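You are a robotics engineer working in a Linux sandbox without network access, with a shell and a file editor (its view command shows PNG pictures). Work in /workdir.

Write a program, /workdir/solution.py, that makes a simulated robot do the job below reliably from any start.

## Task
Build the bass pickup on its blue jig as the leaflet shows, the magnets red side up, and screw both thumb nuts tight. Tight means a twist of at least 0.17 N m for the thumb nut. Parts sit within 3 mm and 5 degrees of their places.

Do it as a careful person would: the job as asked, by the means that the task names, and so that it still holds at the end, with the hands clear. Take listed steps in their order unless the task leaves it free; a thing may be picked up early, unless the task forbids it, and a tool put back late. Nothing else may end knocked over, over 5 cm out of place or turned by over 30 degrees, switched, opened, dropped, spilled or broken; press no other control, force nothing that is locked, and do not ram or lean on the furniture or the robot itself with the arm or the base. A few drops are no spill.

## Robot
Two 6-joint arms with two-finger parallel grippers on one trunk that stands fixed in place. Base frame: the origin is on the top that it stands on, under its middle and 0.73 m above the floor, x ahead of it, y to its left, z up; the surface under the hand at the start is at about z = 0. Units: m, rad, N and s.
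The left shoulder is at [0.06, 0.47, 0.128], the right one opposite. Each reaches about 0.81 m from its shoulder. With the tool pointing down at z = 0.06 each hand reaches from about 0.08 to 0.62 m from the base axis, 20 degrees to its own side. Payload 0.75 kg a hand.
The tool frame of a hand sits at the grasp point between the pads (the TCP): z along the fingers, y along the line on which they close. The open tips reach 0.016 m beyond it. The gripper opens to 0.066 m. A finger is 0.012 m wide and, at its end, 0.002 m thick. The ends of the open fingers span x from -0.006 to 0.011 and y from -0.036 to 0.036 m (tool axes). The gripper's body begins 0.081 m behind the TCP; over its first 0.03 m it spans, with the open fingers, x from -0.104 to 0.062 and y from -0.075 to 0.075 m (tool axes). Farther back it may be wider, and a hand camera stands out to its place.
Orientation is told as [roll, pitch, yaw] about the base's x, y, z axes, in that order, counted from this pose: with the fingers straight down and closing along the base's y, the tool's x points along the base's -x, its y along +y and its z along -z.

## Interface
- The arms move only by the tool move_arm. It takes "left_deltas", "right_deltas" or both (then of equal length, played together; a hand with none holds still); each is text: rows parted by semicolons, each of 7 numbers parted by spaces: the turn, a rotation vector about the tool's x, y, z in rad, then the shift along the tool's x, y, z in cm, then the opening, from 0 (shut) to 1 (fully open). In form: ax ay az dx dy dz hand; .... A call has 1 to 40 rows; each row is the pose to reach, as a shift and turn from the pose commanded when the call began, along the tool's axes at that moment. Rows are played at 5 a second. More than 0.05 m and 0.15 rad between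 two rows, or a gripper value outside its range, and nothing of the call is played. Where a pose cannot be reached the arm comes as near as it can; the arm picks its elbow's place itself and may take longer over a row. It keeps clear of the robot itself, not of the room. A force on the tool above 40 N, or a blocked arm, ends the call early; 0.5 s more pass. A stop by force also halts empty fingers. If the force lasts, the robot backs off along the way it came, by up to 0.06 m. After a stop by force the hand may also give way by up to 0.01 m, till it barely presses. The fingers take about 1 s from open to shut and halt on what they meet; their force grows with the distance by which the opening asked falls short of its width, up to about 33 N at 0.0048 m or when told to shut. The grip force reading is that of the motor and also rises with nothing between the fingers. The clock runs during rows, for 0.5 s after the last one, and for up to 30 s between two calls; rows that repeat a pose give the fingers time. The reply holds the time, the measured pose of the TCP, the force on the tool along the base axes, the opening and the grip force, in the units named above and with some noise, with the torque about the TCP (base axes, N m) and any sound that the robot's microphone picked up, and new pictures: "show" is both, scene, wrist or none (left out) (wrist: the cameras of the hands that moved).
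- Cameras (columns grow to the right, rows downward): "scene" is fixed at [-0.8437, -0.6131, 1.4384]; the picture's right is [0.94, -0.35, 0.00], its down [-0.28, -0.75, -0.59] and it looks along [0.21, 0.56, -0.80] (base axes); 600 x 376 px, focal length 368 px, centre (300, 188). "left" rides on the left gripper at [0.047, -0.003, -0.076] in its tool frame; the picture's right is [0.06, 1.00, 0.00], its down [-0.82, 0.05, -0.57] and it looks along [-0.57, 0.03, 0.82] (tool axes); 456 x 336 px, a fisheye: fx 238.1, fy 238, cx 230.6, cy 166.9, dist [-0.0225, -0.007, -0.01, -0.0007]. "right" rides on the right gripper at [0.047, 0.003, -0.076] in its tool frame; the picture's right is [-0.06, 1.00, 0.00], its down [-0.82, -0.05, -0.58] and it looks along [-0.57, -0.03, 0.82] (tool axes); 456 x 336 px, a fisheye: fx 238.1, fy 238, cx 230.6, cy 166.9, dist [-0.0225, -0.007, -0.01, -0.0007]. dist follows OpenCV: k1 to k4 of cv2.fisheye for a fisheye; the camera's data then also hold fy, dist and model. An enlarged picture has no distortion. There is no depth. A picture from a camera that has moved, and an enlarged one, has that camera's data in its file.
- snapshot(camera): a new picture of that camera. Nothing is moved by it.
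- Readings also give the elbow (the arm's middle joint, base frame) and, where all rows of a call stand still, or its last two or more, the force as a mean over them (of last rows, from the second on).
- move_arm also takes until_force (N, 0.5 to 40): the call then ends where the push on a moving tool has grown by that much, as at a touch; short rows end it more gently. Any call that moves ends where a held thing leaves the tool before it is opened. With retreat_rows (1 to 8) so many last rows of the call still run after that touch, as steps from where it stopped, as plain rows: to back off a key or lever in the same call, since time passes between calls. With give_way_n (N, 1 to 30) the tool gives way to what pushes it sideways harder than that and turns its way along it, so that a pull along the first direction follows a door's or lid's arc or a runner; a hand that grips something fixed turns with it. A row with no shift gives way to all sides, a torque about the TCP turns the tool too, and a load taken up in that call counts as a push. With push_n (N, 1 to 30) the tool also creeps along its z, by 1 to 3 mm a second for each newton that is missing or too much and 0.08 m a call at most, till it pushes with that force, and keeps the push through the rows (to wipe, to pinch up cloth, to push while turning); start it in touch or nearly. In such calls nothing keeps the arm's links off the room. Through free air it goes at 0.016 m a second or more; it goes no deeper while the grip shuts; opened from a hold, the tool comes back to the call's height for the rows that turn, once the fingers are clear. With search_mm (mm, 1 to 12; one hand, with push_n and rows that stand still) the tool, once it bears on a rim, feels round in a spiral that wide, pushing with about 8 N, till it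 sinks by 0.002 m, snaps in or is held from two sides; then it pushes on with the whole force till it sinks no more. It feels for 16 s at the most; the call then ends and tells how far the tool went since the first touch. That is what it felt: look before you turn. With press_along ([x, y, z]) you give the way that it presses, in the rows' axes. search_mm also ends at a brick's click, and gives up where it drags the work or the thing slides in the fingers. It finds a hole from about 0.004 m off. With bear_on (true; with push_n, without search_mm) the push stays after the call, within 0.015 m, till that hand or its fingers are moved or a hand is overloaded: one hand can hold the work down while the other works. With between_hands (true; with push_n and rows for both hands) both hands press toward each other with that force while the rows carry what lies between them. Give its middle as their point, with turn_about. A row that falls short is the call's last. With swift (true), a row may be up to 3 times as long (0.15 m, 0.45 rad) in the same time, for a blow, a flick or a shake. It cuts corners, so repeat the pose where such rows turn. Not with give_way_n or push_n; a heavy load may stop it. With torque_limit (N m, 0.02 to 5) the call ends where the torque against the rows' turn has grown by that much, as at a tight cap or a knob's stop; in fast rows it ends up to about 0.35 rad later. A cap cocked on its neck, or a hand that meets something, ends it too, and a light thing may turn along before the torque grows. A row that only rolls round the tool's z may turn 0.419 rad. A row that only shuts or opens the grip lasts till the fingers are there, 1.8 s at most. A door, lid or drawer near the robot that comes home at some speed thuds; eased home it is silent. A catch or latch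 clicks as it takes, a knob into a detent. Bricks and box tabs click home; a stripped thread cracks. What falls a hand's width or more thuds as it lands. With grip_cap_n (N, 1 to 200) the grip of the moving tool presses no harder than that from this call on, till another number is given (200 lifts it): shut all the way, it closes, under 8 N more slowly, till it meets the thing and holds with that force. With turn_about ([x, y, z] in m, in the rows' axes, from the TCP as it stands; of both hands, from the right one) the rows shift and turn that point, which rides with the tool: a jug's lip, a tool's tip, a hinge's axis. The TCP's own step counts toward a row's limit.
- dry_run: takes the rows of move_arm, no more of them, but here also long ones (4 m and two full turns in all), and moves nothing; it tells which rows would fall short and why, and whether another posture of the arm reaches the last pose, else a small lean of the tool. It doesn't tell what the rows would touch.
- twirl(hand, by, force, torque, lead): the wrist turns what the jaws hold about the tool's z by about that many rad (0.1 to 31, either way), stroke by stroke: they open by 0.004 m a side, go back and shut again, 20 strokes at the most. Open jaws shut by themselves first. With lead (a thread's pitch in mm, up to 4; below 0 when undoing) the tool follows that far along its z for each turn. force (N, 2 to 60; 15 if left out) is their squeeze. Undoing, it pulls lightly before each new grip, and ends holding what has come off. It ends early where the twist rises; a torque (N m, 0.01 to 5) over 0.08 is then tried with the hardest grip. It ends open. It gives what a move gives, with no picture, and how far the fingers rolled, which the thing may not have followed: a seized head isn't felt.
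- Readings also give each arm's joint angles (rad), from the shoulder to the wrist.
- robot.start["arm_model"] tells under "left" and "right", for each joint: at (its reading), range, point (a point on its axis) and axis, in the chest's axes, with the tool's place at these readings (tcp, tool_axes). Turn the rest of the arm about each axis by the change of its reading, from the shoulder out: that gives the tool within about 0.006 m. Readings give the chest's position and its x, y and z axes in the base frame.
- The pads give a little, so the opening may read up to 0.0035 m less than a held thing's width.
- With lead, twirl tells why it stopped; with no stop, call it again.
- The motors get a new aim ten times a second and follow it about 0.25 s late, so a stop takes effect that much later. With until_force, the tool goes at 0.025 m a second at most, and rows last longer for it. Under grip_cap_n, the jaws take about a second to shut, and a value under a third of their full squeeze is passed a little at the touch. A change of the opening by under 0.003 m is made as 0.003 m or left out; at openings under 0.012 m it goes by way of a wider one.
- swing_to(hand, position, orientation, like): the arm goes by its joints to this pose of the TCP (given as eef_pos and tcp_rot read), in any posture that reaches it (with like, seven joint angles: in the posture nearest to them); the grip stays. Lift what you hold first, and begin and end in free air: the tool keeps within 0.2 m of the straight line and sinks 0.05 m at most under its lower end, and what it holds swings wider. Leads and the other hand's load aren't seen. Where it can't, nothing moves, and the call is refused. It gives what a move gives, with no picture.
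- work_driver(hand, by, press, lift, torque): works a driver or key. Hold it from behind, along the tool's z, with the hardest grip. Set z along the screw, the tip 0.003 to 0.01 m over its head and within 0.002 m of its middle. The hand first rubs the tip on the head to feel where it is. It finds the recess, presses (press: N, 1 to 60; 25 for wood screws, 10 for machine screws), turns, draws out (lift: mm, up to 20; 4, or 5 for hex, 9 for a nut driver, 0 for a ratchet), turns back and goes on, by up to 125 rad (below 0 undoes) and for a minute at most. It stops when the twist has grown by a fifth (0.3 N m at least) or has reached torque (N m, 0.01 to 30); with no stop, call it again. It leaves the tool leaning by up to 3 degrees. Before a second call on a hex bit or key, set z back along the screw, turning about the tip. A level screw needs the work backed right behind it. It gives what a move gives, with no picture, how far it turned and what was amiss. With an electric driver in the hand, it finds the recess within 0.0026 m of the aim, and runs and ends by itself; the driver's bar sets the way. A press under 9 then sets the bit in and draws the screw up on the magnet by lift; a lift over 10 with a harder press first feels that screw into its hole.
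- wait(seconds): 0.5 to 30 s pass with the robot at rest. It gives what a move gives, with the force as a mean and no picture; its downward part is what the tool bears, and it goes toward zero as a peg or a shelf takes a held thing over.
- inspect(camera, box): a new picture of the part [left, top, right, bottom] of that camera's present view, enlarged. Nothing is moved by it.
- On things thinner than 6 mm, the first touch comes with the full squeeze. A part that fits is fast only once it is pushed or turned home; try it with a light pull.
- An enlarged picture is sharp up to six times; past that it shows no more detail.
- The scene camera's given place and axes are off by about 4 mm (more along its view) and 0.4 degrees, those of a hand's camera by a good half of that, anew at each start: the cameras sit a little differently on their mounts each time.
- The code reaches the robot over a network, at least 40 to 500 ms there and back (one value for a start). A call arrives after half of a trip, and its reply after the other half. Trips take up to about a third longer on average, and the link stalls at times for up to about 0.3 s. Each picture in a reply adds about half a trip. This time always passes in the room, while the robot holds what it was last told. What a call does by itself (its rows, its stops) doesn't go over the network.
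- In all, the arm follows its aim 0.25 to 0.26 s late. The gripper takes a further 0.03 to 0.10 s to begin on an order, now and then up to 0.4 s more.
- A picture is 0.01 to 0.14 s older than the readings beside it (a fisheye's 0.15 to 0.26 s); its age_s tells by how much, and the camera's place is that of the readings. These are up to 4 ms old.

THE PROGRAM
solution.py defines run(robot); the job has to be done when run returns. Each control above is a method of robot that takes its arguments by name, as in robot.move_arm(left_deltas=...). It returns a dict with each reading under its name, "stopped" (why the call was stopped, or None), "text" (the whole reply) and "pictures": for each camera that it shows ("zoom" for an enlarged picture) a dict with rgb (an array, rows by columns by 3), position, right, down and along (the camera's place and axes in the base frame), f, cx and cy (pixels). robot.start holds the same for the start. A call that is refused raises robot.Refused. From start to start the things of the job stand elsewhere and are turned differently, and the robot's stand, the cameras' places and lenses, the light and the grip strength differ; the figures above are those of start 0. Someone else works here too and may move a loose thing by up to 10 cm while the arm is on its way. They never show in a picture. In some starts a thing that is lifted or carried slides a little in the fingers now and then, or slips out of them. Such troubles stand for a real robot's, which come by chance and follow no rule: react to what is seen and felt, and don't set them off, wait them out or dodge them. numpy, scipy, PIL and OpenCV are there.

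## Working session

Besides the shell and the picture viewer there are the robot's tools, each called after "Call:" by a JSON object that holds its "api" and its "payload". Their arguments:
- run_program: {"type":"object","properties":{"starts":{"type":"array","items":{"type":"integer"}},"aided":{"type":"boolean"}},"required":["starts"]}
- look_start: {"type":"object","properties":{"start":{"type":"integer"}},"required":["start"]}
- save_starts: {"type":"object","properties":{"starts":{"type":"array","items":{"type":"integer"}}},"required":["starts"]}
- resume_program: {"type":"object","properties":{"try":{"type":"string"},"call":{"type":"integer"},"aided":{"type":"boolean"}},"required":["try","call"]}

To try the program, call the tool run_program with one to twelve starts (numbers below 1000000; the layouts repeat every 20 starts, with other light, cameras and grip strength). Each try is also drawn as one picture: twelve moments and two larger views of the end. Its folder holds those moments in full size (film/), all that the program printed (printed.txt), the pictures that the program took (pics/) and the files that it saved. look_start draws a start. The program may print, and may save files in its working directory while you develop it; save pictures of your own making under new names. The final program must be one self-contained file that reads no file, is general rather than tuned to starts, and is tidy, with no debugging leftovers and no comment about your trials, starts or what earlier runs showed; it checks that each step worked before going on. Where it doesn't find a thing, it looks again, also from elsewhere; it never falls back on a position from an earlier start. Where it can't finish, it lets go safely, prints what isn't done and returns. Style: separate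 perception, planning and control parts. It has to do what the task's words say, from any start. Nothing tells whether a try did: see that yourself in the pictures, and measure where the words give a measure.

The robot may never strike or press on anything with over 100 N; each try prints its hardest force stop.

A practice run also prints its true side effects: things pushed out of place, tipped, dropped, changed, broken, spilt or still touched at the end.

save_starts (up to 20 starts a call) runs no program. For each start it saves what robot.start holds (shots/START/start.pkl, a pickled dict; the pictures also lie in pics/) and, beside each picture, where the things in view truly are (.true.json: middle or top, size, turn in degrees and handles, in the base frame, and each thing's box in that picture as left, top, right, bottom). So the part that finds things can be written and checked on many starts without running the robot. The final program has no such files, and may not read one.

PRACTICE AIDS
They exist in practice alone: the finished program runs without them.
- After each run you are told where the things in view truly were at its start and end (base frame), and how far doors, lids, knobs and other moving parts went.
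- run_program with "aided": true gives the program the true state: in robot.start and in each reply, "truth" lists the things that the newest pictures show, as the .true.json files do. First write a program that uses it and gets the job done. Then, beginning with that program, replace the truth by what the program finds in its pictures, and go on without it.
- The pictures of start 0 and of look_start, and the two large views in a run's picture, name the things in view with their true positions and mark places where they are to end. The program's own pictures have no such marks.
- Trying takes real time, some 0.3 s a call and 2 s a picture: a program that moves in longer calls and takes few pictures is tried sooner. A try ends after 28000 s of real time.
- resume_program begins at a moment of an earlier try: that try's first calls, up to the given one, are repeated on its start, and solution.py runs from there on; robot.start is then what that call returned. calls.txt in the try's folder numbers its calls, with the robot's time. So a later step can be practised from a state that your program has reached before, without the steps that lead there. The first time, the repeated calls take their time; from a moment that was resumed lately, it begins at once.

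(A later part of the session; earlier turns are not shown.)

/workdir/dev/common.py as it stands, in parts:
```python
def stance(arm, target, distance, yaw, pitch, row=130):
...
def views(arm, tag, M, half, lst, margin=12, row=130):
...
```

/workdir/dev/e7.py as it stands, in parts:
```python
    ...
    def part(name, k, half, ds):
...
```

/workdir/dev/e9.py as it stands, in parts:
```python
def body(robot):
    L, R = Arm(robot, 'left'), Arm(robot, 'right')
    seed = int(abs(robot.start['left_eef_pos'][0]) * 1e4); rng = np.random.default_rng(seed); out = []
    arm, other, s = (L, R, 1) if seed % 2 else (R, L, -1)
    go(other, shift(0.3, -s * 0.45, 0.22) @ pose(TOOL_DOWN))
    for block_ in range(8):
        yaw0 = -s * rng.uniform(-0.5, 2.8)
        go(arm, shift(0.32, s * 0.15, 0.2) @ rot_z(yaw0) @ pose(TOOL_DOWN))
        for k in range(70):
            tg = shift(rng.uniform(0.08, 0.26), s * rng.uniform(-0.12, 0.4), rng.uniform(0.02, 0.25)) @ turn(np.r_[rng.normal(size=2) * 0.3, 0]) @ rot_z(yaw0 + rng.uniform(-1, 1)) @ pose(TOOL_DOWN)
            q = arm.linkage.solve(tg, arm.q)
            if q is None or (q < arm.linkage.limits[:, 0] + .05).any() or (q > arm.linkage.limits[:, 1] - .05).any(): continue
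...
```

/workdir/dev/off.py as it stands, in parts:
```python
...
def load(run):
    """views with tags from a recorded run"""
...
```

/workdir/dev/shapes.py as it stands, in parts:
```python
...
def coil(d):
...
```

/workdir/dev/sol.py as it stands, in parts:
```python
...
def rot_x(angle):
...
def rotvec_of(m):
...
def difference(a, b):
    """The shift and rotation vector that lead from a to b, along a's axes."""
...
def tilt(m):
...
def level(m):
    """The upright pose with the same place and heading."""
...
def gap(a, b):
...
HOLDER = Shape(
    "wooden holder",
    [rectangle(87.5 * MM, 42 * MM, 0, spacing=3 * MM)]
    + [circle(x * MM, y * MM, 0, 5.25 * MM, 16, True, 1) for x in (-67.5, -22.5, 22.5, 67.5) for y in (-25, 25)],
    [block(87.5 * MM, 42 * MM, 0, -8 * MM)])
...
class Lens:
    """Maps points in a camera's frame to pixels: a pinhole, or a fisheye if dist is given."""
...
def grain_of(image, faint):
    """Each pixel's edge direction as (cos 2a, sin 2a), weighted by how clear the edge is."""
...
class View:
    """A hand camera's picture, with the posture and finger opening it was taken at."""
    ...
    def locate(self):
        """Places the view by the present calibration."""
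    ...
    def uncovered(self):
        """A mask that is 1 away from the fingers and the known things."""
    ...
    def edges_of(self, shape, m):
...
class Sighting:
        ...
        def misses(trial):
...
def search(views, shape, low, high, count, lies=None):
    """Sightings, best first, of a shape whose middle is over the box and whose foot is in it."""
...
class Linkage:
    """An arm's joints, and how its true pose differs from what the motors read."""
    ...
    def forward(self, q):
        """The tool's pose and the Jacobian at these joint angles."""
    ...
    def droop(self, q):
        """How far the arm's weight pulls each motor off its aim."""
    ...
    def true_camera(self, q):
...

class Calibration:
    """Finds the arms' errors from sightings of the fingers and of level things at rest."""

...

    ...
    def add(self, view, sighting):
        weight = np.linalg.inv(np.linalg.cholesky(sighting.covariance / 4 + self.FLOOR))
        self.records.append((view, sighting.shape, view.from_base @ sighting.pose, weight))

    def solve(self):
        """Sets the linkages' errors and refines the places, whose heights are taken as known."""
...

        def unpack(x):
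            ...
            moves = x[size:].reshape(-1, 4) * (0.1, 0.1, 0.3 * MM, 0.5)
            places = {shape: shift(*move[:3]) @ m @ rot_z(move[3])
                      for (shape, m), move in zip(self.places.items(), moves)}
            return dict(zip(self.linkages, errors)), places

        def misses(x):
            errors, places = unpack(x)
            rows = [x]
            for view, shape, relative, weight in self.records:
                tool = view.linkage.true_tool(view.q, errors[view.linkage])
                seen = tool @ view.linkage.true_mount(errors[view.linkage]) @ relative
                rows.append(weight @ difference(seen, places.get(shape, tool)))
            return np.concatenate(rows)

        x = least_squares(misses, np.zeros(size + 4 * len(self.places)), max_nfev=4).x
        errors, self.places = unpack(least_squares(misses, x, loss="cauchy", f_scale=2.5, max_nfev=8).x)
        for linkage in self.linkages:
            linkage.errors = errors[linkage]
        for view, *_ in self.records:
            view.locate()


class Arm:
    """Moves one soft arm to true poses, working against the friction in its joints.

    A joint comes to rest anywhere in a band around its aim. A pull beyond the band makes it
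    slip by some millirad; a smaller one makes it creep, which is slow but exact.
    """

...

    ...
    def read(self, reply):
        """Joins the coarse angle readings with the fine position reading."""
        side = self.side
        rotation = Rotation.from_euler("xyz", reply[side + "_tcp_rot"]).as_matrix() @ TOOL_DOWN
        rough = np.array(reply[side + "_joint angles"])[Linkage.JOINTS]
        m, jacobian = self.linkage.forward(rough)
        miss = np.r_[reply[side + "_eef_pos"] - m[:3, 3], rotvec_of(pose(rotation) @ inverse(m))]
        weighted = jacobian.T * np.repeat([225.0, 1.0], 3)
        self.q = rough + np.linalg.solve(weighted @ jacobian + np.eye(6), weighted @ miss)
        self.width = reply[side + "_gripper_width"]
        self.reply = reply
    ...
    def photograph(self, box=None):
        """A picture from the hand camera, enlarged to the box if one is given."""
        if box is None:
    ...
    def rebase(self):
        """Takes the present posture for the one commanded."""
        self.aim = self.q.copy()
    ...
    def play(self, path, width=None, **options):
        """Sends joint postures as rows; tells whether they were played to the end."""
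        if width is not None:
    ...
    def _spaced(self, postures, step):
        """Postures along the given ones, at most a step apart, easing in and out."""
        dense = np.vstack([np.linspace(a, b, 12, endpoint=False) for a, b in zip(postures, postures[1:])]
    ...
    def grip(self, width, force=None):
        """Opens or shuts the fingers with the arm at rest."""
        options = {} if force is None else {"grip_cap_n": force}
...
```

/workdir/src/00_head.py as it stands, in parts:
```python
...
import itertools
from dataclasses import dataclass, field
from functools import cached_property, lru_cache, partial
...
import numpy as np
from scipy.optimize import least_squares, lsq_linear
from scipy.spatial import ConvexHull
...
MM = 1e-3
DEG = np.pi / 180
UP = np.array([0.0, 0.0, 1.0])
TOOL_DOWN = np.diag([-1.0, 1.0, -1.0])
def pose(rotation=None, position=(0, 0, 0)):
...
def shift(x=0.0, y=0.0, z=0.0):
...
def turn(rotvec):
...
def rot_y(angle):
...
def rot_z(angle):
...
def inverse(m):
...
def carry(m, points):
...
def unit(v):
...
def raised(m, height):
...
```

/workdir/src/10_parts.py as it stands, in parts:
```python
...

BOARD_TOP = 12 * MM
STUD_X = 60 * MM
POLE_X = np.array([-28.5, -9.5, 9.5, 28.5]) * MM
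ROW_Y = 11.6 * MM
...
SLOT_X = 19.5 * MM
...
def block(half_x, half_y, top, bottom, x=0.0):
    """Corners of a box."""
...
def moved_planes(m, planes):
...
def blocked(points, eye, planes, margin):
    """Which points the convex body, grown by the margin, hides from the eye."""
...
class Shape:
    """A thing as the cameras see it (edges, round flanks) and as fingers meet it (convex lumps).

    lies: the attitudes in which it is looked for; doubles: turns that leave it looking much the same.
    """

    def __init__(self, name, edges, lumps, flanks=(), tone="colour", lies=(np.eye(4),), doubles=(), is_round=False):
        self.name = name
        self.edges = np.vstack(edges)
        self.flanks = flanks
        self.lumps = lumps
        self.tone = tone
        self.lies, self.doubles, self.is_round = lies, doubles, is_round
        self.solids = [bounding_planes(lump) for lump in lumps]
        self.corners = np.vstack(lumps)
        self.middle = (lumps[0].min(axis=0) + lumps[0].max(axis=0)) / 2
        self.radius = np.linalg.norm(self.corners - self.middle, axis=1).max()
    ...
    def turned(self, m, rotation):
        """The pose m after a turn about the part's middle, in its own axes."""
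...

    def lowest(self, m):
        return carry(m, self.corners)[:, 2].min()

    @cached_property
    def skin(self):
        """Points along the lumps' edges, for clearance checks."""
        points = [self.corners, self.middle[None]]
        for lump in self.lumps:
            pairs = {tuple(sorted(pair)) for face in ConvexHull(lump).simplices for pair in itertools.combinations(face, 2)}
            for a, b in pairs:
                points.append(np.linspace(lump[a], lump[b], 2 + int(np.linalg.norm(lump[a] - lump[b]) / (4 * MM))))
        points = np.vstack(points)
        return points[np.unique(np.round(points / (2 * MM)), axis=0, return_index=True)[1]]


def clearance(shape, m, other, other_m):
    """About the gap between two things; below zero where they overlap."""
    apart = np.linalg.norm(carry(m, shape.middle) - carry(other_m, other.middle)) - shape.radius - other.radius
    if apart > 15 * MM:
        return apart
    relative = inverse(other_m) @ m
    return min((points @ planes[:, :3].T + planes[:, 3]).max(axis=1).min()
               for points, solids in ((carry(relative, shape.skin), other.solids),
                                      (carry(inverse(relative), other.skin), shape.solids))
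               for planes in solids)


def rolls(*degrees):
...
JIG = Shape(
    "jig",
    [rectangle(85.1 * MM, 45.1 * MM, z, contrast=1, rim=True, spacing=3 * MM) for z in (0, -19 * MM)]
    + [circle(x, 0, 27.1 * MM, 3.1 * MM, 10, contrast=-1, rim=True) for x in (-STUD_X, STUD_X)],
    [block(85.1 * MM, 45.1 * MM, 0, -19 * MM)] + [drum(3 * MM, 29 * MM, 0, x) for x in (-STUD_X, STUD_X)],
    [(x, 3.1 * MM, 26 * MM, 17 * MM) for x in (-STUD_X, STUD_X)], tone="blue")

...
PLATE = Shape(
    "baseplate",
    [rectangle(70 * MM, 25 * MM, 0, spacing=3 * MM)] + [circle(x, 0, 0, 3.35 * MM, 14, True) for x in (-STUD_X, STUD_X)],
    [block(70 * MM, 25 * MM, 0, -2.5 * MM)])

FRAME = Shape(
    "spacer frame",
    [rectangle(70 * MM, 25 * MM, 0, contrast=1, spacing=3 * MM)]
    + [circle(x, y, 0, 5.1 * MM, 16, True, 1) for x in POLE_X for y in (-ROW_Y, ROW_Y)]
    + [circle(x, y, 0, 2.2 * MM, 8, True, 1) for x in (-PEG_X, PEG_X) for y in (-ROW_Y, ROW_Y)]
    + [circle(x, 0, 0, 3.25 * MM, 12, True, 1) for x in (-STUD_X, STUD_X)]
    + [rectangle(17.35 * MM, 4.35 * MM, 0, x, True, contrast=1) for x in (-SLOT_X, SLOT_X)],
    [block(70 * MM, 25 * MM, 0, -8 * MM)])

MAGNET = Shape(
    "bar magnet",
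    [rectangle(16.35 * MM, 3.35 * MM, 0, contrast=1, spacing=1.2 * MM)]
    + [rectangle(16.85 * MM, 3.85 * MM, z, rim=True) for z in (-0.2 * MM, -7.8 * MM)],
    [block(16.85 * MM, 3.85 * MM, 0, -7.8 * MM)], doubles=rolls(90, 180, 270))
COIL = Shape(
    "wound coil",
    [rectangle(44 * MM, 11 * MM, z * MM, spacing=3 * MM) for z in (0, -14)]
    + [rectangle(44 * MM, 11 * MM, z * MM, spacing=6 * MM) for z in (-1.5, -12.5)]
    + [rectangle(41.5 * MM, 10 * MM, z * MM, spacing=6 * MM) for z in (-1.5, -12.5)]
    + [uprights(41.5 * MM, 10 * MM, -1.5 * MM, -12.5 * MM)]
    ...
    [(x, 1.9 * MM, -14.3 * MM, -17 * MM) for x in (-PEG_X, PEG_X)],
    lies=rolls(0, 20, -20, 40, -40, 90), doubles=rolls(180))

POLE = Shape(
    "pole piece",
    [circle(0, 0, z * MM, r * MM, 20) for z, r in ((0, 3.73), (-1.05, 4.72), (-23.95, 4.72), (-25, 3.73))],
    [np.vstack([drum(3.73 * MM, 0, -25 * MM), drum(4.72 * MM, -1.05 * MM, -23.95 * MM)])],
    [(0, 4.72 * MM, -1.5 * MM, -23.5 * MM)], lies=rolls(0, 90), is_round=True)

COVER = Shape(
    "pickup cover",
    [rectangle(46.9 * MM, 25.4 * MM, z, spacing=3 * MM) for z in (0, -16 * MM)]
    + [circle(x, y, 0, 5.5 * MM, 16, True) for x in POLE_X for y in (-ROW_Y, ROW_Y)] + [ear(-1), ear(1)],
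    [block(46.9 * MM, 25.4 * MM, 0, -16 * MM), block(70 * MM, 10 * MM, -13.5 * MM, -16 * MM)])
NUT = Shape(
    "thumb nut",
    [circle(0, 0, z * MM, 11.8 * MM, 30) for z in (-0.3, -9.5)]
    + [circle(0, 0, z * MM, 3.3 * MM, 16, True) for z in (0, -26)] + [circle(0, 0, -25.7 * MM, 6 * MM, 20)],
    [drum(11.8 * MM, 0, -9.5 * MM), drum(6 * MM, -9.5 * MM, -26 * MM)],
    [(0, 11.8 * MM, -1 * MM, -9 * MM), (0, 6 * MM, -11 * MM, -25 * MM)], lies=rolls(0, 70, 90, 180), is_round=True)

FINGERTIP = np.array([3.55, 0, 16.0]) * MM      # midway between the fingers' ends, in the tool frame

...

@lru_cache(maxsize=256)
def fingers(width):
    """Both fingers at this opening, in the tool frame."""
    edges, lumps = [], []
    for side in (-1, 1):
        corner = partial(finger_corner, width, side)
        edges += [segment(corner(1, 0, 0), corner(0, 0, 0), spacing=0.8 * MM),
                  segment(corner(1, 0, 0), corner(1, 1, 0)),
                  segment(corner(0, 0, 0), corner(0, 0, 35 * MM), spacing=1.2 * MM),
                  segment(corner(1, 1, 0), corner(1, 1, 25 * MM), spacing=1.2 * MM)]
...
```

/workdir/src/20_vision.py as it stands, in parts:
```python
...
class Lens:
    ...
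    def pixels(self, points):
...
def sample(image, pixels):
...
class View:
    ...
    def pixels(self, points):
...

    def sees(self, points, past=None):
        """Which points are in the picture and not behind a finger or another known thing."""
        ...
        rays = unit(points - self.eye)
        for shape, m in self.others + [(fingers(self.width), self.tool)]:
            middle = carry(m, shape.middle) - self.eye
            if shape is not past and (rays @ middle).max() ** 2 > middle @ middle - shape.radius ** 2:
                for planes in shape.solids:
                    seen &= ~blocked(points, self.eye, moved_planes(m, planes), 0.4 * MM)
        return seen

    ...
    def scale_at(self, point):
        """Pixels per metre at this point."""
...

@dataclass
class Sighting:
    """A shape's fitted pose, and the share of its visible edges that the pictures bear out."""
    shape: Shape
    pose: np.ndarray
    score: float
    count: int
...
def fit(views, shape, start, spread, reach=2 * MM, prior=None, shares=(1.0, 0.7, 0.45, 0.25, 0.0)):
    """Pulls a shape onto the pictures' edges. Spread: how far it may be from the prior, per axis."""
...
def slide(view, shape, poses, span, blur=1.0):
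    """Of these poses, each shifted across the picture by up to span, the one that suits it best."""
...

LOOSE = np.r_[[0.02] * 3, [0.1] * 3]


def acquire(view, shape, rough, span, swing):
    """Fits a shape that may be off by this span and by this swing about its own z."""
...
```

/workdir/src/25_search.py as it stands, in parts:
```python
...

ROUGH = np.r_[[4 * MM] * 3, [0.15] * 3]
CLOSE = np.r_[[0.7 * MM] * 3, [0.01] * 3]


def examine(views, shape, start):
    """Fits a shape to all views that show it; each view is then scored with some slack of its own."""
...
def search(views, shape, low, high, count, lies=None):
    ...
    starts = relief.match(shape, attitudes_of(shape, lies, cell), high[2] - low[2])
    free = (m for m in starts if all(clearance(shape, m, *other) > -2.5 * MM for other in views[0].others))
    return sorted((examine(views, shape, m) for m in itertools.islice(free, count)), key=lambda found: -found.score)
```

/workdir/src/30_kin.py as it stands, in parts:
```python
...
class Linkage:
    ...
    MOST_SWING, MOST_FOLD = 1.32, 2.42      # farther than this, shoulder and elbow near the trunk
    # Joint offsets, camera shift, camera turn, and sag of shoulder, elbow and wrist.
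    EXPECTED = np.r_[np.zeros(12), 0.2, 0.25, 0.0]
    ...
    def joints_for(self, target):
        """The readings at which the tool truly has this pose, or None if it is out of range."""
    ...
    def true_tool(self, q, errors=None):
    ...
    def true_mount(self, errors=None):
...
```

```bash
cd /workdir; python3 - <<'E'
import re
p='src/10_parts.py';s=open(p).read()
s=s.replace('''    lies: the attitudes in which it is looked for; doubles: turns that leave it looking much the same.
    """

    def __init__(self, name, edges, lumps, flanks=(), tone="colour", lies=(np.eye(4),), doubles=(), is_round=False):
        self.name = name
        self.edges = np.vstack(edges)
        self.flanks = flanks
        self.lumps = lumps
        self.tone = tone
        self.lies, self.doubles, self.is_round = lies, doubles, is_round
''','''    lies: the attitudes in which it is looked for; doubles: turns that leave it looking much the same;
    two_faced: it may go in either way up.
    """

    def __init__(self, name, edges, lumps, flanks=(), tone="colour", lies=(np.eye(4),), doubles=(),
                 is_round=False, two_faced=False):
        self.name = name
        self.edges = np.vstack(edges) if edges else None
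        self.flanks = flanks
        self.lumps = lumps
        self.tone = tone
        self.lies, self.doubles, self.is_round, self.two_faced = lies, doubles, is_round, two_faced
''')
s=s.replace('''    def lowest(self, m):
        return carry(m, self.corners)[:, 2].min()
''','''    def lowest(self, m):
        return carry(m, self.corners)[:, 2].min()

    def highest(self, m):
        return carry(m, self.corners)[:, 2].max()

    def twins(self, m):
        """The poses that cannot be told from m."""
        spins = np.array([0, np.pi])
        if self.is_round:
            spins = np.arange(24) * 15 * DEG + (np.arctan2(m[2, 1], m[2, 0]) if abs(m[2, 2]) < 0.999 else 0)
        flips = rolls(0, 180) if self.two_faced else rolls(0)
        return np.array([self.turned(m, rot_z(spin) @ flip) for flip in flips for spin in spins])

    def squared(self, m, slack=5 * DEG):
        """The pose m, laid flat on a face if it nearly is."""
        up = m[2, :3]
        flat = np.sign(up) * (np.abs(up) == np.abs(up).max())
        if self.is_round and not flat[2]:
            flat = unit(up * (1, 1, 0))
        if flat @ up < np.cos(slack):
            return m
        return self.turned(m, turn(np.cross(flat, up)))
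''')
s=s.replace("[block(70 * MM, 25 * MM, 0, -2.5 * MM)])","[block(70 * MM, 25 * MM, 0, -2.5 * MM)], two_faced=True)")
s=s.replace("[block(70 * MM, 25 * MM, 0, -8 * MM)])","[block(70 * MM, 25 * MM, 0, -8 * MM)], two_faced=True)")
s=s.replace("lies=rolls(0, 90), is_round=True)","lies=rolls(0, 90), is_round=True, two_faced=True)")
s=s.replace('''def clearance(shape, m, other, other_m):
    """About the gap between two things; below zero where they overlap."""
    apart = np.linalg.norm(carry(m, shape.middle) - carry(other_m, other.middle)) - shape.radius - other.radius
    if apart > 15 * MM:
        return apart
    relative = inverse(other_m) @ m
    return min((points @ planes[:, :3].T + planes[:, 3]).max(axis=1).min()
               for points, solids in ((carry(relative, shape.skin), other.solids),
                                      (carry(inverse(relative), other.skin), shape.solids))
               for planes in solids)
''','''@dataclass(eq=False)
class Thing:
    shape: Shape
    pose: np.ndarray

    @property
    def middle(self):
        return carry(self.pose, self.shape.middle)


def clearance(a, b):
    """About the gap between two things; below zero where they overlap."""
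    apart = np.linalg.norm(a.middle - b.middle) - a.shape.radius - b.shape.radius
    if apart > 15 * MM:
        return apart
    relative = inverse(b.pose) @ a.pose
    return min((points @ planes[:, :3].T + planes[:, 3]).max(axis=1).min()
               for points, solids in ((carry(relative, a.shape.skin), b.shape.solids),
                                      (carry(inverse(relative), b.shape.skin), a.shape.solids))
               for planes in solids)
''')
s=s.replace("self.middle = (lumps[0].min(axis=0) + lumps[0].max(axis=0)) / 2","self.middle = (self.corners.min(axis=0) + self.corners.max(axis=0)) / 2 if middle is None else np.array(middle)")
s=s.replace("is_round=False, two_faced=False):","is_round=False, two_faced=False, middle=None):")
s=s.replace("lies=rolls(0, 20, -20, 40, -40, 90), doubles=rolls(180))","lies=rolls(0, 20, -20, 40, -40, 90), doubles=rolls(180), middle=(0, 0, -7 * MM))")
s=s.replace('''for x in (-STUD_X, STUD_X)], tone="blue")''','''for x in (-STUD_X, STUD_X)], tone="blue", middle=(0, 0, 0))''')
s=s.replace('''FINGERTIP = np.array''','''HAND = Shape("hand", [], [block(83 * MM, 75 * MM, -81 * MM, -115 * MM, -21 * MM),
                          block(21 * MM, 25 * MM, -62 * MM, -81 * MM, 50 * MM)])

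FINGERTIP = np.array''')
s=s.replace('''BOARD_TOP = 12 * MM
''','''BOARD_TOP, HOLDER_TOP, JIG_TOP = 12 * MM, 20 * MM, 37.2 * MM
REST_HEIGHT = 8 * MM
''')
s=s.replace('''@lru_cache(maxsize=256)
def fingers(width):
    """Both fingers at this opening, in the tool frame."""
''','''def fingers(width):
    """Both fingers at this opening, in the tool frame."""
    return finger_pair(round(width, 4))


@lru_cache(maxsize=512)
def finger_pair(width):
''')
s+='''

@dataclass(eq=False)
class Seat:
    """A part's place on the jig, and how it gets there.

    entry: how high above its place it first meets its guide; catch: how far it has to be in
    before it may be let go; guide: the seat of the part that guides it, or None for the jig.
    """
    shape: Shape
    offset: np.ndarray
    entry: float
    catch: float
    guide: "Seat" = None


def leaflet_order():
    plate = Seat(PLATE, shift(z=2.5 * MM), 29 * MM, 12 * MM)
    frame = Seat(FRAME, shift(z=10.5 * MM), 26.5 * MM, 12 * MM)
    magnets = [Seat(MAGNET, shift(x, 0, 10.5 * MM), 8 * MM, 2.5 * MM, frame) for x in (-SLOT_X, SLOT_X)]
    coils = [Seat(COIL, shift(0, y, 24.5 * MM), 4 * MM, 0.5 * MM, frame) for y in (ROW_Y, -ROW_Y)]
    poles = [Seat(POLE, coil.offset @ shift(x, 0, 3 * MM), 22 * MM, 8 * MM, coil) for coil in coils for x in POLE_X]
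    cover = Seat(COVER, shift(z=26.5 * MM), 18.5 * MM, 12 * MM)
    nuts = [Seat(NUT, shift(x, 0, 39 * MM), 16 * MM, 0) for x in (-STUD_X, STUD_X)]
    return [plate, frame, *magnets, *coils, *poles, cover, *nuts]


SEATS = leaflet_order()
'''
open(p,'w').write(s)

p='src/20_vision.py';s=open(p).read()
s=s.replace('''        for shape, m in self.others + [(fingers(self.width), self.tool)]:
            middle = carry(m, shape.middle) - self.eye
            if shape is not past and (rays @ middle).max() ** 2 > middle @ middle - shape.radius ** 2:
                for planes in shape.solids:
                    seen &= ~blocked(points, self.eye, moved_planes(m, planes), 0.4 * MM)
''','''        for thing in self._screens():
            middle = thing.middle - self.eye
            if thing.shape is not past and (rays @ middle).max() ** 2 > middle @ middle - thing.shape.radius ** 2:
                for planes in thing.shape.solids:
                    seen &= ~blocked(points, self.eye, moved_planes(thing.pose, planes), 0.4 * MM)
''')
s=s.replace('''        for shape, m in self.others + [(fingers(self.width), self.tool)]:
            for lump in shape.lumps:
                points = carry(self.from_base @ m, lump)
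''','''        for thing in self._screens():
            for lump in thing.shape.lumps:
                points = carry(self.from_base @ thing.pose, lump)
''')
s=s.replace('''    def sees(self, points, past=None):''','''    def _screens(self):
        return self.others + [Thing(fingers(self.width), self.tool)]

    def sees(self, points, past=None):''')
s=s.replace('''@dataclass
class Sighting:
    """A shape's fitted pose, and the share of its visible edges that the pictures bear out."""
    shape: Shape
    pose: np.ndarray
    score''','''@dataclass(eq=False)
class Sighting(Thing):
    """A shape's fitted pose, and the share of its visible edges that the pictures bear out."""
    score''')
s=s[:s.index('def acquire(')]+'''def acquire(view, shape, rough, span, swing=0.0, axis=UP, spread=LOOSE, blur=2.0):
    """Fits a shape that may be off by this span, and by this swing about an axis."""
    turns = np.linspace(-swing, swing, 1 + 2 * round(swing / 0.035))
    m = slide(view, shape, [shape.turned(rough, turn(a * axis @ rough[:3, :3])) for a in turns], span, blur)
    reach = np.clip(7 / view.scale_at(m[:3, 3]), 1.2 * MM, 3 * MM)
    return fit([view], shape, fit([view], shape, m, spread, reach).pose, spread, reach / 3)


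def spread_at(m, along, height, tip, swing):
    """Spreads along and about a pose's own axes, from those along and about the base's."""
    return np.sqrt(np.r_[np.square([along, along, height]) @ m[:3, :3] ** 2, np.square([tip, tip, swing]) @ m[:3, :3] ** 2])


def redness(views, m):
    """How red the top of a magnet at this pose shows: 1 to -1 from each view that sees it."""
    points = carry(m, [(x * MM, 0, 0.1 * MM) for x in np.linspace(-14, 14, 15)])
    votes = 0.0
    for view in views:
        seen = view.sees(points)
        if unit(view.eye - m[:3, 3]) @ m[:3, 2] > 0.25 and seen.sum() > 3:
            red, green, blue = np.median(sample(view.rgb, view.pixels(points[seen])[None])[0], axis=0)
            votes += np.clip(8 * (red - max(green, blue)) / (red + 10) - 2.2, -1, 1)
    return votes


def right_way_up(views, found):
    """Of a sighting and its doubles, the one that the views bear out best."""
    shape = found.shape
    starts = [found.pose] + [shape.turned(found.pose, double) for double in shape.doubles]
    if shape is MAGNET:
        return fit(views, shape, max(starts, key=partial(redness, views)), CLOSE, 0.6 * MM)
    return max((fit(views, shape, m, CLOSE, 0.5 * MM) for m in starts), key=lambda s: (s.score - 0.35) * s.count)
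'''
s=s.replace("LOOSE = np.r_[[0.02] * 3, [0.1] * 3]\n","LOOSE = np.r_[[0.02] * 3, [0.1] * 3]\nROUGH = np.r_[[4 * MM] * 3, [0.15] * 3]\nCLOSE = np.r_[[0.7 * MM] * 3, [0.01] * 3]\n")
open(p,'w').write(s)
p='src/25_search.py';s=open(p).read()
s=s.replace("ROUGH = np.r_[[4 * MM] * 3, [0.15] * 3]\nCLOSE = np.r_[[0.7 * MM] * 3, [0.01] * 3]\n\n\n","")
s=s.replace("all(clearance(shape, m, *other) > -2.5 * MM for other in views[0].others)","all(clearance(Thing(shape, m), other) > -2.5 * MM for other in views[0].others)")
open(p,'w').write(s)
E
cat > src/40_plan.py <<'E'


# ======================================================================================
# Planning
# ======================================================================================

STANDOFF = 30 * MM      # how far the hand stays back from a part to look at it
LIFT = 20 * MM          # how far a part rises straight before the arm swings
HOVER = 9 * MM          # how high a part is held over its guide for the first look
LET_GO = 5 * MM         # by how much the fingers open to let go


class Bench:
    """What stands where: the jig, other fixed things, loose parts and parts already built in."""

    def __init__(self):
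        self.jig = None
        self.fixed, self.loose, self.built = [], [], []
        self.free_spots = []

    def stack(self, jig=None, but=()):
        """The jig and the parts on it, but for those in the given seats (None: the jig)."""
        jig = self.jig if jig is None else jig
        return [Thing(JIG, jig) if seat is None else Thing(seat.shape, jig @ seat.offset)
                for seat in [None] + self.built if seat not in but and jig is not None]

    def things(self, but=None):
        return self.stack() + self.fixed + [thing for thing in self.loose if thing is not but]

    def ground(self, points):
        """Height of the board or table under the points; beside the board, other things may lie."""
        along, back, _ = carry(inverse(self.jig), points).T
        return np.where(np.abs(along) > 0.40, 0.07, np.where(back > -0.152, BOARD_TOP, 0.0))

    def headroom(self, thing):
        """The gap to the ground, the leaflet's stand behind the jig and the robot's trunk."""
        points = carry(thing.pose, thing.shape.skin)
        if self.jig is None:
            return points[:, 2].min() - JIG_TOP
        along, back, _ = carry(inverse(self.jig), points).T
        leaflet = np.maximum(0.85 * (0.19 + 0.63 * (points[:, 2] - BOARD_TOP) - back), np.abs(along) - 0.22)
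        return min((points[:, 2] - self.ground(points)).min(), leaflet.min(), points[:, 0].min() - 0.03)

    def elbowroom(self, thing, but=None):
        return min([clearance(thing, other) for other in self.things(but)], default=1.0)

    def room(self, thing, but=None):
        return min(self.headroom(thing), self.elbowroom(thing, but))

    def grounded(self, shape, m):
        """The pose m, standing on the ground if it is within the cameras' error of it."""
        corners = carry(m, shape.corners)
        height = (corners[:, 2] - self.ground(corners)).min()
        return raised(m, -height) if -4 * MM < height < 3 * MM else m

    def safe_height(self):
        return max([thing.shape.highest(thing.pose) for thing in self.things()], default=0.1) + 15 * MM


@dataclass(eq=False)
class Grasp:
    """The tool's pose in a part's frame, and the part's width between the fingers."""
    tool: np.ndarray
    width: float
    cost: float


def pinches(axis, width, point, reach, cost=0.0, offset=FINGERTIP[0], leans=range(0, 360, 9)):
    """Grasps across an axis of a part, whose fingers reach past a point in it (all in mm)."""
    across = np.eye(3)[axis]
    down = -UP if axis == 1 else np.eye(3)[1]
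    grasps = []
    for sign, lean in itertools.product((1, -1), leans):
        along = carry(turn(across * lean * DEG), down)
        axes = np.c_[np.cross(sign * across, along), sign * across, along]
        tool = pose(axes, np.array(point) * MM) @ shift(-offset, 0, reach * MM - FINGERTIP[2])
        grasps.append(Grasp(tool, width * MM, cost))
    return grasps


ASLANT = range(-45, 46, 9)
GRASPS = {
    PLATE: pinches(1, 50, (0, 0, -1.25), 3.5, leans=ASLANT) + pinches(1, 50, (0, 0, -1.25), 0.9, 2, leans=ASLANT),
    FRAME: pinches(1, 50, (0, 0, -4), 2.5, leans=ASLANT) + pinches(1, 50, (0, 0, -3), 1, 1, leans=ASLANT),
    MAGNET: pinches(1, 8, (0, 0, -2), 2.2, leans=ASLANT) + pinches(1, 8, (10, 0, -4), 1.5, 1) + pinches(2, 8, (10, 0, -4), 1.5, 1),
    COIL: (pinches(1, 22, (0, 0, -6), 4, leans=ASLANT) + pinches(1, 22, (0, 0, -0.75), 1.9, 1, leans=(0, -9, 9))
           + pinches(1, 22, (27, 0, -6), 3, 1.5) + pinches(2, 14, (22, 0, -7), 3, 1.5)),
    POLE: pinches(1, 9.5, (0, 0, -4.5), 3.5, leans=ASLANT) + pinches(1, 9.5, (0, 0, -6), 1.2, 1, leans=range(-90, 91, 6)),
    COVER: pinches(1, 50.8, (0, 0, -6), 5, leans=ASLANT),
    NUT: pinches(1, 23.6, (0, 0, -4.75), 3.25, 0.3) + pinches(1, 23.6, (0, 0, -4.75), 3.25, 0, 0, (0,))[:1],
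}
TWIRLING_GRASP = GRASPS[NUT][-1]


@dataclass
class Stance:
    """A part's pose when it is taken or let go, the fingers' opening there, and how far it then sinks."""
    cost: float
    pose: np.ndarray
    opening: float
    drop: float = 0.0


@dataclass
class Move:
    """A way to carry a part: to a seat, or (without one) to a spot where it can be taken anew."""
    cost: float
    linkage: Linkage
    grasp: Grasp
    pick: Stance
    place: Stance
    seat: Seat = None


def cheapest(bounds, evaluate, patience):
    """Evaluates options in the order of their least possible cost, till no better one is likely."""
    outcomes = []
    for index in np.argsort(bounds):
        least = min((outcome.cost for outcome in outcomes), default=np.inf)
        if bounds[index] >= least - 0.05 or len(outcomes) == patience:
            break
        outcomes += filter(None, [evaluate(index, bounds[index])])
    return min(outcomes, key=lambda outcome: outcome.cost, default=None)


def awkwardness(linkage, tools):
    """A cost for leaning the hand and stretching the arm, for each of the tool poses."""
    lean = np.arccos(np.clip(-tools[:, 2, 2], -1, 1))
    wrists = tools[:, :3, 3] - (linkage.hand + LIFT) * tools[:, :3, 2] - linkage.shoulder
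    stretch = np.linalg.norm(wrists, axis=1) / (linkage.upper + linkage.fore)
    swing = np.abs(np.arctan2(wrists[:, 1], wrists[:, 0]))
    cost = (lean / 0.5) ** 2 + (tools[:, 2, 1] / 0.4) ** 2 + (np.maximum(stretch - 0.95, 0) / 0.04) ** 2
    return np.where((lean < 64 * DEG) & (stretch < 1) & (swing < linkage.MOST_SWING + 0.08), cost, np.inf)


def turns_needed(shape, m):
    """How many quarter turns between the fingers it takes to bring a part upright."""
    along, _, up = m[2, :3]
    if (abs(up) if shape.two_faced else up) > 0.7:
        return 0
    return 1 if (up > -0.7 if shape.is_round else abs(along) > 0.7) else 2


class Planner:
    """Chooses the arm, the grasp and the postures for each move."""

    def __init__(self, bench, linkages):
        self.bench, self.linkages = bench, linkages
        self.random = np.random.default_rng(0)
        self.unrest = 0.0       # grows with failures, so that other ways get tried

    def plan(self, part, seat, by_way_of_spot=False):
        """The part's move to its seat or, if there is none, to a spot from which there will be."""
        return (not by_way_of_spot and self.to_seat(part, part.pose, seat)) or self.to_spot(part, seat)

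    def to_seat(self, part, m, seat, patience=5):
        grasps = [TWIRLING_GRASP] if part.shape is NUT else GRASPS[part.shape]
        goals = seat.shape.twins(self.bench.jig @ seat.offset)
        move = self._best_move(part, m, grasps, goals, 0.0, partial(self._over_seat, seat), patience)
        return move and replace(move, seat=seat)

    def to_spot(self, part, seat):
        shape, turns = part.shape, turns_needed(part.shape, part.pose)
        lies = [np.eye(4)] if turns < 2 else rolls(90) if shape.is_round else [rot_y(np.pi / 2), rot_y(-np.pi / 2)]
        middle = carry(self.bench.jig, (0, -0.08, 0))[:2]
        goals = [self._standing(shape, spot, yaw, lie)
                 for spot in self.bench.free_spots for yaw in np.arange(12) * 30 * DEG for lie in lies]
        if not goals:
            return None
        costs = np.array([4 * np.linalg.norm(m[:2, 3] - middle) for m in goals])

        def has_sequel(m):
            if turns < 2:
                return self.to_seat(part, m, seat, 1)
            upright = np.array([self._standing(shape, m[:2, 3], yaw, np.eye(4)) for yaw in np.arange(6) * 60 * DEG])
            return self._best_move(part, m, GRASPS[shape], upright, 0.0, lambda *args: Stance(0, m, 0), 1)

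        return self._best_move(part, part.pose, GRASPS[shape], np.array(goals), costs,
                               partial(self._over_spot, part, has_sequel), 1)

    def _standing(self, shape, spot, yaw, lie):
        m = shift(*spot) @ rot_z(yaw) @ lie @ shift(*-shape.middle)
        return raised(m, BOARD_TOP - shape.lowest(m))

    def _best_move(self, part, m, grasps, goals, goal_costs, over_goal, patience):
        starts = part.shape.twins(m)
        ways = [(linkage, grasp, self._stirred(awkwardness(linkage, starts @ grasp.tool)),
                 self._stirred(awkwardness(linkage, goals @ grasp.tool) + goal_costs))
                for linkage in self.linkages for grasp in grasps]

        def evaluate(index, bound):
            linkage, grasp, picks, places = ways[index]
            pick = cheapest(picks, lambda k, cost: self._over_part(part, linkage, grasp, starts[k], cost), 2 * patience)
            place = pick and cheapest(places, lambda k, cost: over_goal(linkage, grasp, goals[k], cost), patience)
            return place and Move(bound - picks.min() - places.min() + pick.cost + place.cost, linkage, grasp, pick, place)

        bounds = np.array([grasp.cost + picks.min() + places.min() for _, grasp, picks, places in ways])
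        return cheapest(self._stirred(bounds), evaluate, patience)

    def _stirred(self, costs):
        return costs + self.random.uniform(0, 0.02 + self.unrest, len(costs))

    def _reaches(self, linkage, tool, rise, part=None):
        """Whether the hand can be at this pose, draw back from it and rise from it, with some play."""
        for m in (tool @ shift(z=-STANDOFF - 5 * MM), raised(tool, rise + 5 * MM), tool):
            q = linkage.joints_for(m)
            if q is None or (np.abs(q - linkage.limits.mean(axis=1)) > np.ptp(linkage.limits, axis=1) / 2 - linkage.PLAY).any():
                return False
        return self.bench.room(Thing(HAND, tool), part) > 8 * MM

    def _finger_room(self, tool, widths, part=None):
        return min(self.bench.elbowroom(Thing(fingers(width), tool), part) for width in widths)

    def _over_part(self, part, linkage, grasp, m, cost):
        tool = m @ grasp.tool
        if self.bench.headroom(Thing(fingers(grasp.width + 8 * MM), tool)) < 0.2 * MM:
            return None
        if not self._reaches(linkage, tool, LIFT, part):
            return None
        stances = []
        for margin in (7 * MM, 4.5 * MM, 2.5 * MM):
            opening = grasp.width + 2 * margin
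            room = self._finger_room(tool, (grasp.width, opening), part)
            if room > 0.5 * MM:
                stances.append(Stance(cost + (7 * MM - margin) / (5 * MM) + max(0, 4 * MM - room) / (2 * MM), m, opening))
            if room > 4 * MM:
                break
        return min(stances, key=lambda stance: stance.cost, default=None)

    def _over_seat(self, seat, linkage, grasp, m, cost):
        tool, opening = m @ grasp.tool, grasp.width + LET_GO
        if not self._reaches(linkage, tool, seat.entry + HOVER):
            return None
        drop = 0.0
        while drop <= seat.entry - seat.catch:
            lack = 0.5 * MM - self._finger_room(raised(tool, drop), (grasp.width, opening))
            if lack <= 0:
                return Stance(cost + 0.5 * drop / seat.entry, m, opening, drop)
            drop += max(lack, 0.2 * MM)
        return None

    def _over_spot(self, part, has_sequel, linkage, grasp, m, cost):
        tool, opening = m @ grasp.tool, grasp.width + 2 * LET_GO
        hand, there = Thing(fingers(opening), tool), Thing(part.shape, m)
        fits = (self.bench.headroom(hand) > 0.5 * MM and self.bench.elbowroom(there, part) > 12 * MM
                and self._reaches(linkage, tool, LIFT, part) and self.bench.elbowroom(hand, part) > 5 * MM)
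        return Stance(cost, m, opening) if fits and has_sequel(m) else None

    def viewpoint(self, linkage, target, distance, yaw, pitch=0.0, row=130):
        """A posture that shows the target on this row of the picture; the hand leans if it has to."""
        slope = (row - 167) / 238
        axes = rot_z(yaw) @ rot_y(pitch) @ pose(TOOL_DOWN)
        tool = shift(*-carry(axes @ linkage.true_mount(), distance * np.array([0, np.sin(slope), np.cos(slope)]))) @ axes
        inward = unit((linkage.shoulder - target) * (1, 1, 0))
        for lean, way in itertools.product(np.arange(0, 0.7, 0.12), (inward, (1, 0, 0), -inward)):
            m = shift(*target) @ turn(lean * np.cross(UP, way)) @ tool
            q = linkage.joints_for(m)
            if q is not None and min(self.bench.room(Thing(shape, m)) for shape in (HAND, fingers(0.066))) > 12 * MM:
                return q
        return None

    def route(self, linkage, start, end, load=None):
        """Postures from start to end that keep the hand and its load above everything."""
        bodies = [Thing(HAND, np.eye(4)), Thing(fingers(0.066 if load is None else 0.05), np.eye(4))] + [load] * bool(load)
        height = self.bench.safe_height()

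        def lack(q):
            placed = [Thing(body.shape, linkage.true_tool(q) @ body.pose) for body in bodies]
            return max(height - min(thing.shape.lowest(thing.pose) for thing in placed), 10 * MM - self.bench.headroom(placed[0]))

        def lifted(q):
            for _ in range(4):
                missing = min(lack(q), 0.08)
                if missing < 2 * MM:
                    break
                upright = linkage.joints_for(raised(linkage.true_tool(q), missing))
                q = q - np.eye(6)[1] * missing / 0.5 if upright is None else upright
            return q

        if np.abs(end - start).max() < 0.08:
            return [end]
        count = 2 + int(np.abs(end - start).max() / 0.25)
        return [lifted(q) for q in np.linspace(lifted(start), lifted(end), count)] + [end]
E
python3 - <<'E'
p='/workdir/src/00_head.py';s=open(p).read()
s=s.replace("import dataclass, field","import dataclass, replace").replace("least_squares, lsq_linear","least_squares")
open(p,'w').write(s)
p='/workdir/src/30_kin.py';s=open(p).read()
s=s.replace("    # Joint offsets, camera","    PLAY = np.array([0.015, 0.03, 0.03, 0.1, 0.05, 0.15])       # kept in hand for corrections, rad\n    # Joint offsets, camera")
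open(p,'w').write(s)
E
```

```text
(no output)
```

```bash
cd /workdir; cat > src/50_arm.py <<'E'


# ======================================================================================
# Control
# ======================================================================================

class Arm:
    """Moves one soft arm to true poses, working against the friction in its joints.

    A joint comes to rest anywhere in a band around its aim, and slips by some millirad once it
    is pulled beyond that band. So each move leads the joints by their friction.
    """

    LAG = np.array([6.0, 11.0, 6.0, 2.0, 1.5, 4.0]) * 1e-3          # how far a moving joint trails, rad
    LEAST_SLIP = np.array([1.5, 2.0, 2.0, 2.5, 2.5, 2.5]) * 1e-3    # the shortest step that it makes
    SCATTER = np.array([1.2, 1.5, 1.5, 1.2, 1.4, 1.5]) * 1e-3       # by how much a step goes astray
    SHOULDER = np.eye(6)[1]
    FULL_WIDTH = 0.066

    def __init__(self, robot, side):
        self.robot, self.side = robot, side
        self.linkage = Linkage(robot.start, side)
        self.lens = Lens(robot.start["pictures"][side])
        self.opening = 1.0
        self.bias = np.zeros(6)
        self.read(robot.start)
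        self.rebase()

    def read(self, reply):
        """Joins the coarse angle readings with the fine position reading."""
        side = self.side
        rotation = Rotation.from_euler("xyz", reply[side + "_tcp_rot"]).as_matrix() @ TOOL_DOWN
        rough = np.array(reply[side + "_joint angles"])[Linkage.JOINTS]
        m, jacobian = self.linkage.forward(rough)
        miss = np.r_[reply[side + "_eef_pos"] - m[:3, 3], rotvec_of(pose(rotation) @ inverse(m))]
        weighted = jacobian.T * np.repeat([225.0, 1.0], 3)
        self.q = rough + np.linalg.solve(weighted @ jacobian + np.eye(6), weighted @ miss)
        self.width = reply[side + "_gripper_width"]
        self.reply = reply

    @property
    def tool(self):
        return self.linkage.true_tool(self.q)

    def photograph(self, box=None):
        """A picture from the hand camera, enlarged to the box if one is given."""
        if box is None:
            picture = self.robot.snapshot(camera=self.side)["pictures"][self.side]
        else:
            picture = self.robot.inspect(camera=self.side, box=[int(edge) for edge in box])["pictures"]["zoom"]
        return View(picture, self.linkage, self.q.copy(), self.width)

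    def look_at(self, points, margin):
        """An enlarged picture of these points and a margin around them."""
        seen = carry(inverse(self.linkage.true_camera(self.q)), points)
        pixels = self.lens.pixels(seen)
        half = np.maximum(np.ptp(pixels, axis=0) / 2 + margin * self.lens.focal / np.linalg.norm(seen, axis=1).mean(), 30)
        middle = np.clip((pixels.min(axis=0) + pixels.max(axis=0)) / 2, 0, self.lens.size)
        return self.photograph(np.r_[np.maximum(middle - half, 0), np.minimum(middle + half, self.lens.size)])

    def _command_for(self, q):
        return self.linkage.forward(q - self.linkage.droop(q) - self.bias)[0]

    def rebase(self):
        """Takes the present posture for the one commanded."""
        self.aim = self.q.copy()
        self.sent = self._command_for(self.q)

    def play(self, path, width=None, **options):
        """Sends joint postures as rows; tells whether they were played to the end."""
        if width is not None:
            self.opening = float(np.clip(width / self.FULL_WIDTH, 0, 1))
        while len(path):
            turned = np.abs(np.array(path[:40]) - self.aim)[:, [0, 3, 4, 5]].sum(axis=1)
            count = max(1, int(np.argmax(np.r_[turned > 2.8, True])))
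            part, path = path[:count], path[count:]
            steps = [difference(self.sent, self._command_for(q)) for q in part]
            rows = "; ".join(" ".join("%.5f" % v for v in (*step[3:], *step[:3] * 100, self.opening)) for step in steps)
            self.read(self.robot.move_arm(**{self.side + "_deltas": rows}, **options))
            self.aim, self.sent = np.array(part[-1]), self._command_for(part[-1])
            if self.reply["stopped"] or any("out of reach" in key for key in self.reply):
                say(self.side, "STOP", self.reply["stopped"], [k for k in self.reply if "reach" in k])  # dev
                self.rebase()
                return False
        return True

    def _spaced(self, postures, step):
        """Postures along the given ones, at most a step apart, easing in and out."""
        dense = np.vstack([np.linspace(a, b, 8, endpoint=False) for a, b in zip(postures, postures[1:])] + [postures[-1]])
        tools = [self.linkage.forward(q)[0] for q in dense]
        effort = np.cumsum([0] + [max(gap(a, b) / step, np.linalg.norm(difference(a, b)[3:]) / 0.12, 1e-9)
                                  for a, b in zip(tools, tools[1:])])
        count = int(np.ceil(effort[-1])) + 1
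        pace = np.minimum(1.0, 0.5 * np.minimum(np.arange(count) + 1, count - np.arange(count)))
        marks = np.cumsum(pace) / pace.sum() * effort[-1]
        return [np.array([np.interp(mark, effort, dense[:, j]) for j in range(6)]) for mark in marks]

    def follow(self, postures, step, width=None, **options):
        """Goes through the postures, leading each joint by its friction."""
        path = self._spaced([self.q] + list(postures), step)
        way, led = np.zeros(6), []
        for before, q in zip([self.q] + path, path):
            way = np.where(np.abs(q - before) > 3e-4, np.sign(q - before), way)
            led.append(q + way * self.LAG)
        return self.play(led + [led[-1], path[-1]], width, **options)

    def fly(self, postures, width=None):
        """A long move through free air; where it ends shows how the motors' aim has drifted."""
        if not self.follow(postures, 0.035, width):
            return False
        miss = self.q - self.aim
        drift = np.where(np.abs(miss) > 0.015, 0.8, 0.3) * miss
        self.bias += drift
        self.aim += drift
        return True

    def straight(self, target, step=0.012, width=None, **options):
        """Takes the tool along a straight line to the target."""
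        start = self.tool
        swing = difference(start, target)[3:]
        postures = [self.linkage.joints_for(pose((start @ turn(share * swing))[:3, :3], place))
                    for count in [2 + int(gap(start, target) / 0.02)]
                    for share, place in zip(np.linspace(0, 1, count), np.linspace(start[:3, 3], target[:3, 3], count))][1:]
        return all(q is not None for q in postures) and self.follow(postures, step, width, **options)

    def settle(self, target, point, aside, height, yaw=0.012, rounds=8):
        """Nudges joints till a point that rides with the tool is within the tolerances of its place."""
        tolerances = np.array([aside, aside, height, 0.018, 0.018, yaw])
        extra = np.zeros(6)
        for remaining in range(rounds, -1, -1):
            tool = self.tool
            miss = np.r_[carry(target, point) - carry(tool, point), rotvec_of(target @ inverse(tool))] / tolerances
            there = np.hypot(*miss[:2]) < 1 and (np.abs(miss[2:]) < (1, 1.5, 1.5, 1)).all()
            if there or not remaining:
                break
            slopes = self.linkage.forward(self.q)[1]
            slopes[:3] += np.cross(slopes[3:].T, tool[:3, :3] @ point).T
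            need = self._best_slip(slopes / tolerances[:, None], miss)
            before, way = self.q.copy(), np.sign(need)
            extra = extra * (extra * way > 0)
            if not self.play([before + need + way * self.LAG + extra] * 3 + [before + need]):
                return False
            SLIPS.append((need, way * self.LAG + extra, self.q - before))  # dev
            extra = np.where((self.q - before) * way < 0.4 * np.abs(need), extra + way * 1.5e-3, 0.0)
        say("   settle", rounds - remaining, there, miss * tolerances * 1e3)  # dev
        return there

    def _best_slip(self, slopes, wanted):
        """Steps for the few joints that make good the most of a miss, given that each step goes astray."""
        def option(joints):
            steps = np.zeros(6)
            steps[joints] = np.linalg.lstsq(slopes[:, joints], wanted, rcond=1e-3)[0]
            steps = np.sign(steps) * np.maximum(np.abs(steps), self.LEAST_SLIP)
            return np.sum((slopes @ steps - wanted) ** 2) + np.sum((slopes * self.SCATTER)[:, joints] ** 2), steps

        subsets = (list(joints) for size in range(1, 7) for joints in itertools.combinations(range(6), size))
        return min(map(option, subsets), key=lambda pair: pair[0])[1]

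    def shoulder_turn(self, height):
        """The turn of the shoulder alone that raises the tool by this height."""
        return self.SHOULDER * height / self.linkage.forward(self.q)[1][2, 1]

    def dip(self, depth):
        """Lowers the tool a little by the shoulder alone, which leaves the other joints where they stick."""
        start, step = self.q.copy(), self.shoulder_turn(-depth)
        lead = self.SHOULDER * self.LAG * np.sign(step)
        return self.play([start + lead + share * step for share in (0.2, 0.4, 0.6, 0.8, 1, 1)] + [start + step])

    def wiggle(self, radius, depth):
        """Stirs the tool in a growing circle while it bears down a little."""
        start, down = self.q.copy(), self.shoulder_turn(-depth)
        down += self.SHOULDER * self.LAG * np.sign(down)
        path = []
        for share in np.linspace(0.3, 1, 16):
            angle = 8 * np.pi * share
            sideways = (0.005 + share * radius / self.linkage.hand) * np.array([np.cos(angle), np.sin(angle)])
            path.append(start + down + np.r_[0, 0, 0, sideways, 0])
        return self.play(path + [start + down] * 2)

    def grip(self, width):
        """Opens or shuts the fingers with the arm at rest."""
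        self.play([self.aim] * 2, width)

    def holds(self, width):
        return width - 4.5 * MM < self.width < width + 2 * MM


class Crew:
    """Both arms. Only one at a time works over the bench; the other waits at its side."""

    def __init__(self, robot):
        self.arms = {arm.linkage: arm for arm in (Arm(robot, "left"), Arm(robot, "right"))}
        self.bench = Bench()
        self.planner = Planner(self.bench, list(self.arms))
        self.out = set(self.arms.values())

    def arm_for(self, place):
        return min(self.arms.values(), key=lambda arm: np.linalg.norm(arm.linkage.shoulder - place))

    def park(self, arm):
        if arm in self.out:
            rest = shift(*arm.linkage.shoulder[:2] * (1, 0.85) + (0.24, 0), 0.2) @ pose(TOOL_DOWN)
            self._go(arm, arm.linkage.joints_for(rest), arm.FULL_WIDTH, None)
            self.out.remove(arm)

    def travel(self, arm, q, width=None, load=None):
        """Takes the arm to a posture, over everything that stands about."""
        for other in self.out - {arm}:
            self.park(other)
        self.out.add(arm)
        return q is not None and self._go(arm, q, width, load)

    def _go(self, arm, q, width, load):
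        route = self.planner.route(arm.linkage, arm.q, q, load)
        if width is not None and width > arm.width + 3 * MM and len(route) > 1 and arm.tool[2, 3] < self.bench.safe_height():
            arm.follow(route[:1], 0.035)
            route = route[1:]
        return arm.fly(route, width)
E
cat > src/60_scout.py <<'E'


# ======================================================================================
# Finding things with the hand cameras
# ======================================================================================

class Failure(Exception):
    """The job cannot go on."""


class Scout:
    """Calibrates the arms and keeps the bench's list of things up to date."""

    SURVEY_BOX = (130, 0, 330, 170)
    FINGER_BOX = (150, 100, 310, 240)
    # Views for the calibration: distance, and yaw and pitch of the left hand (the right one mirrors it).
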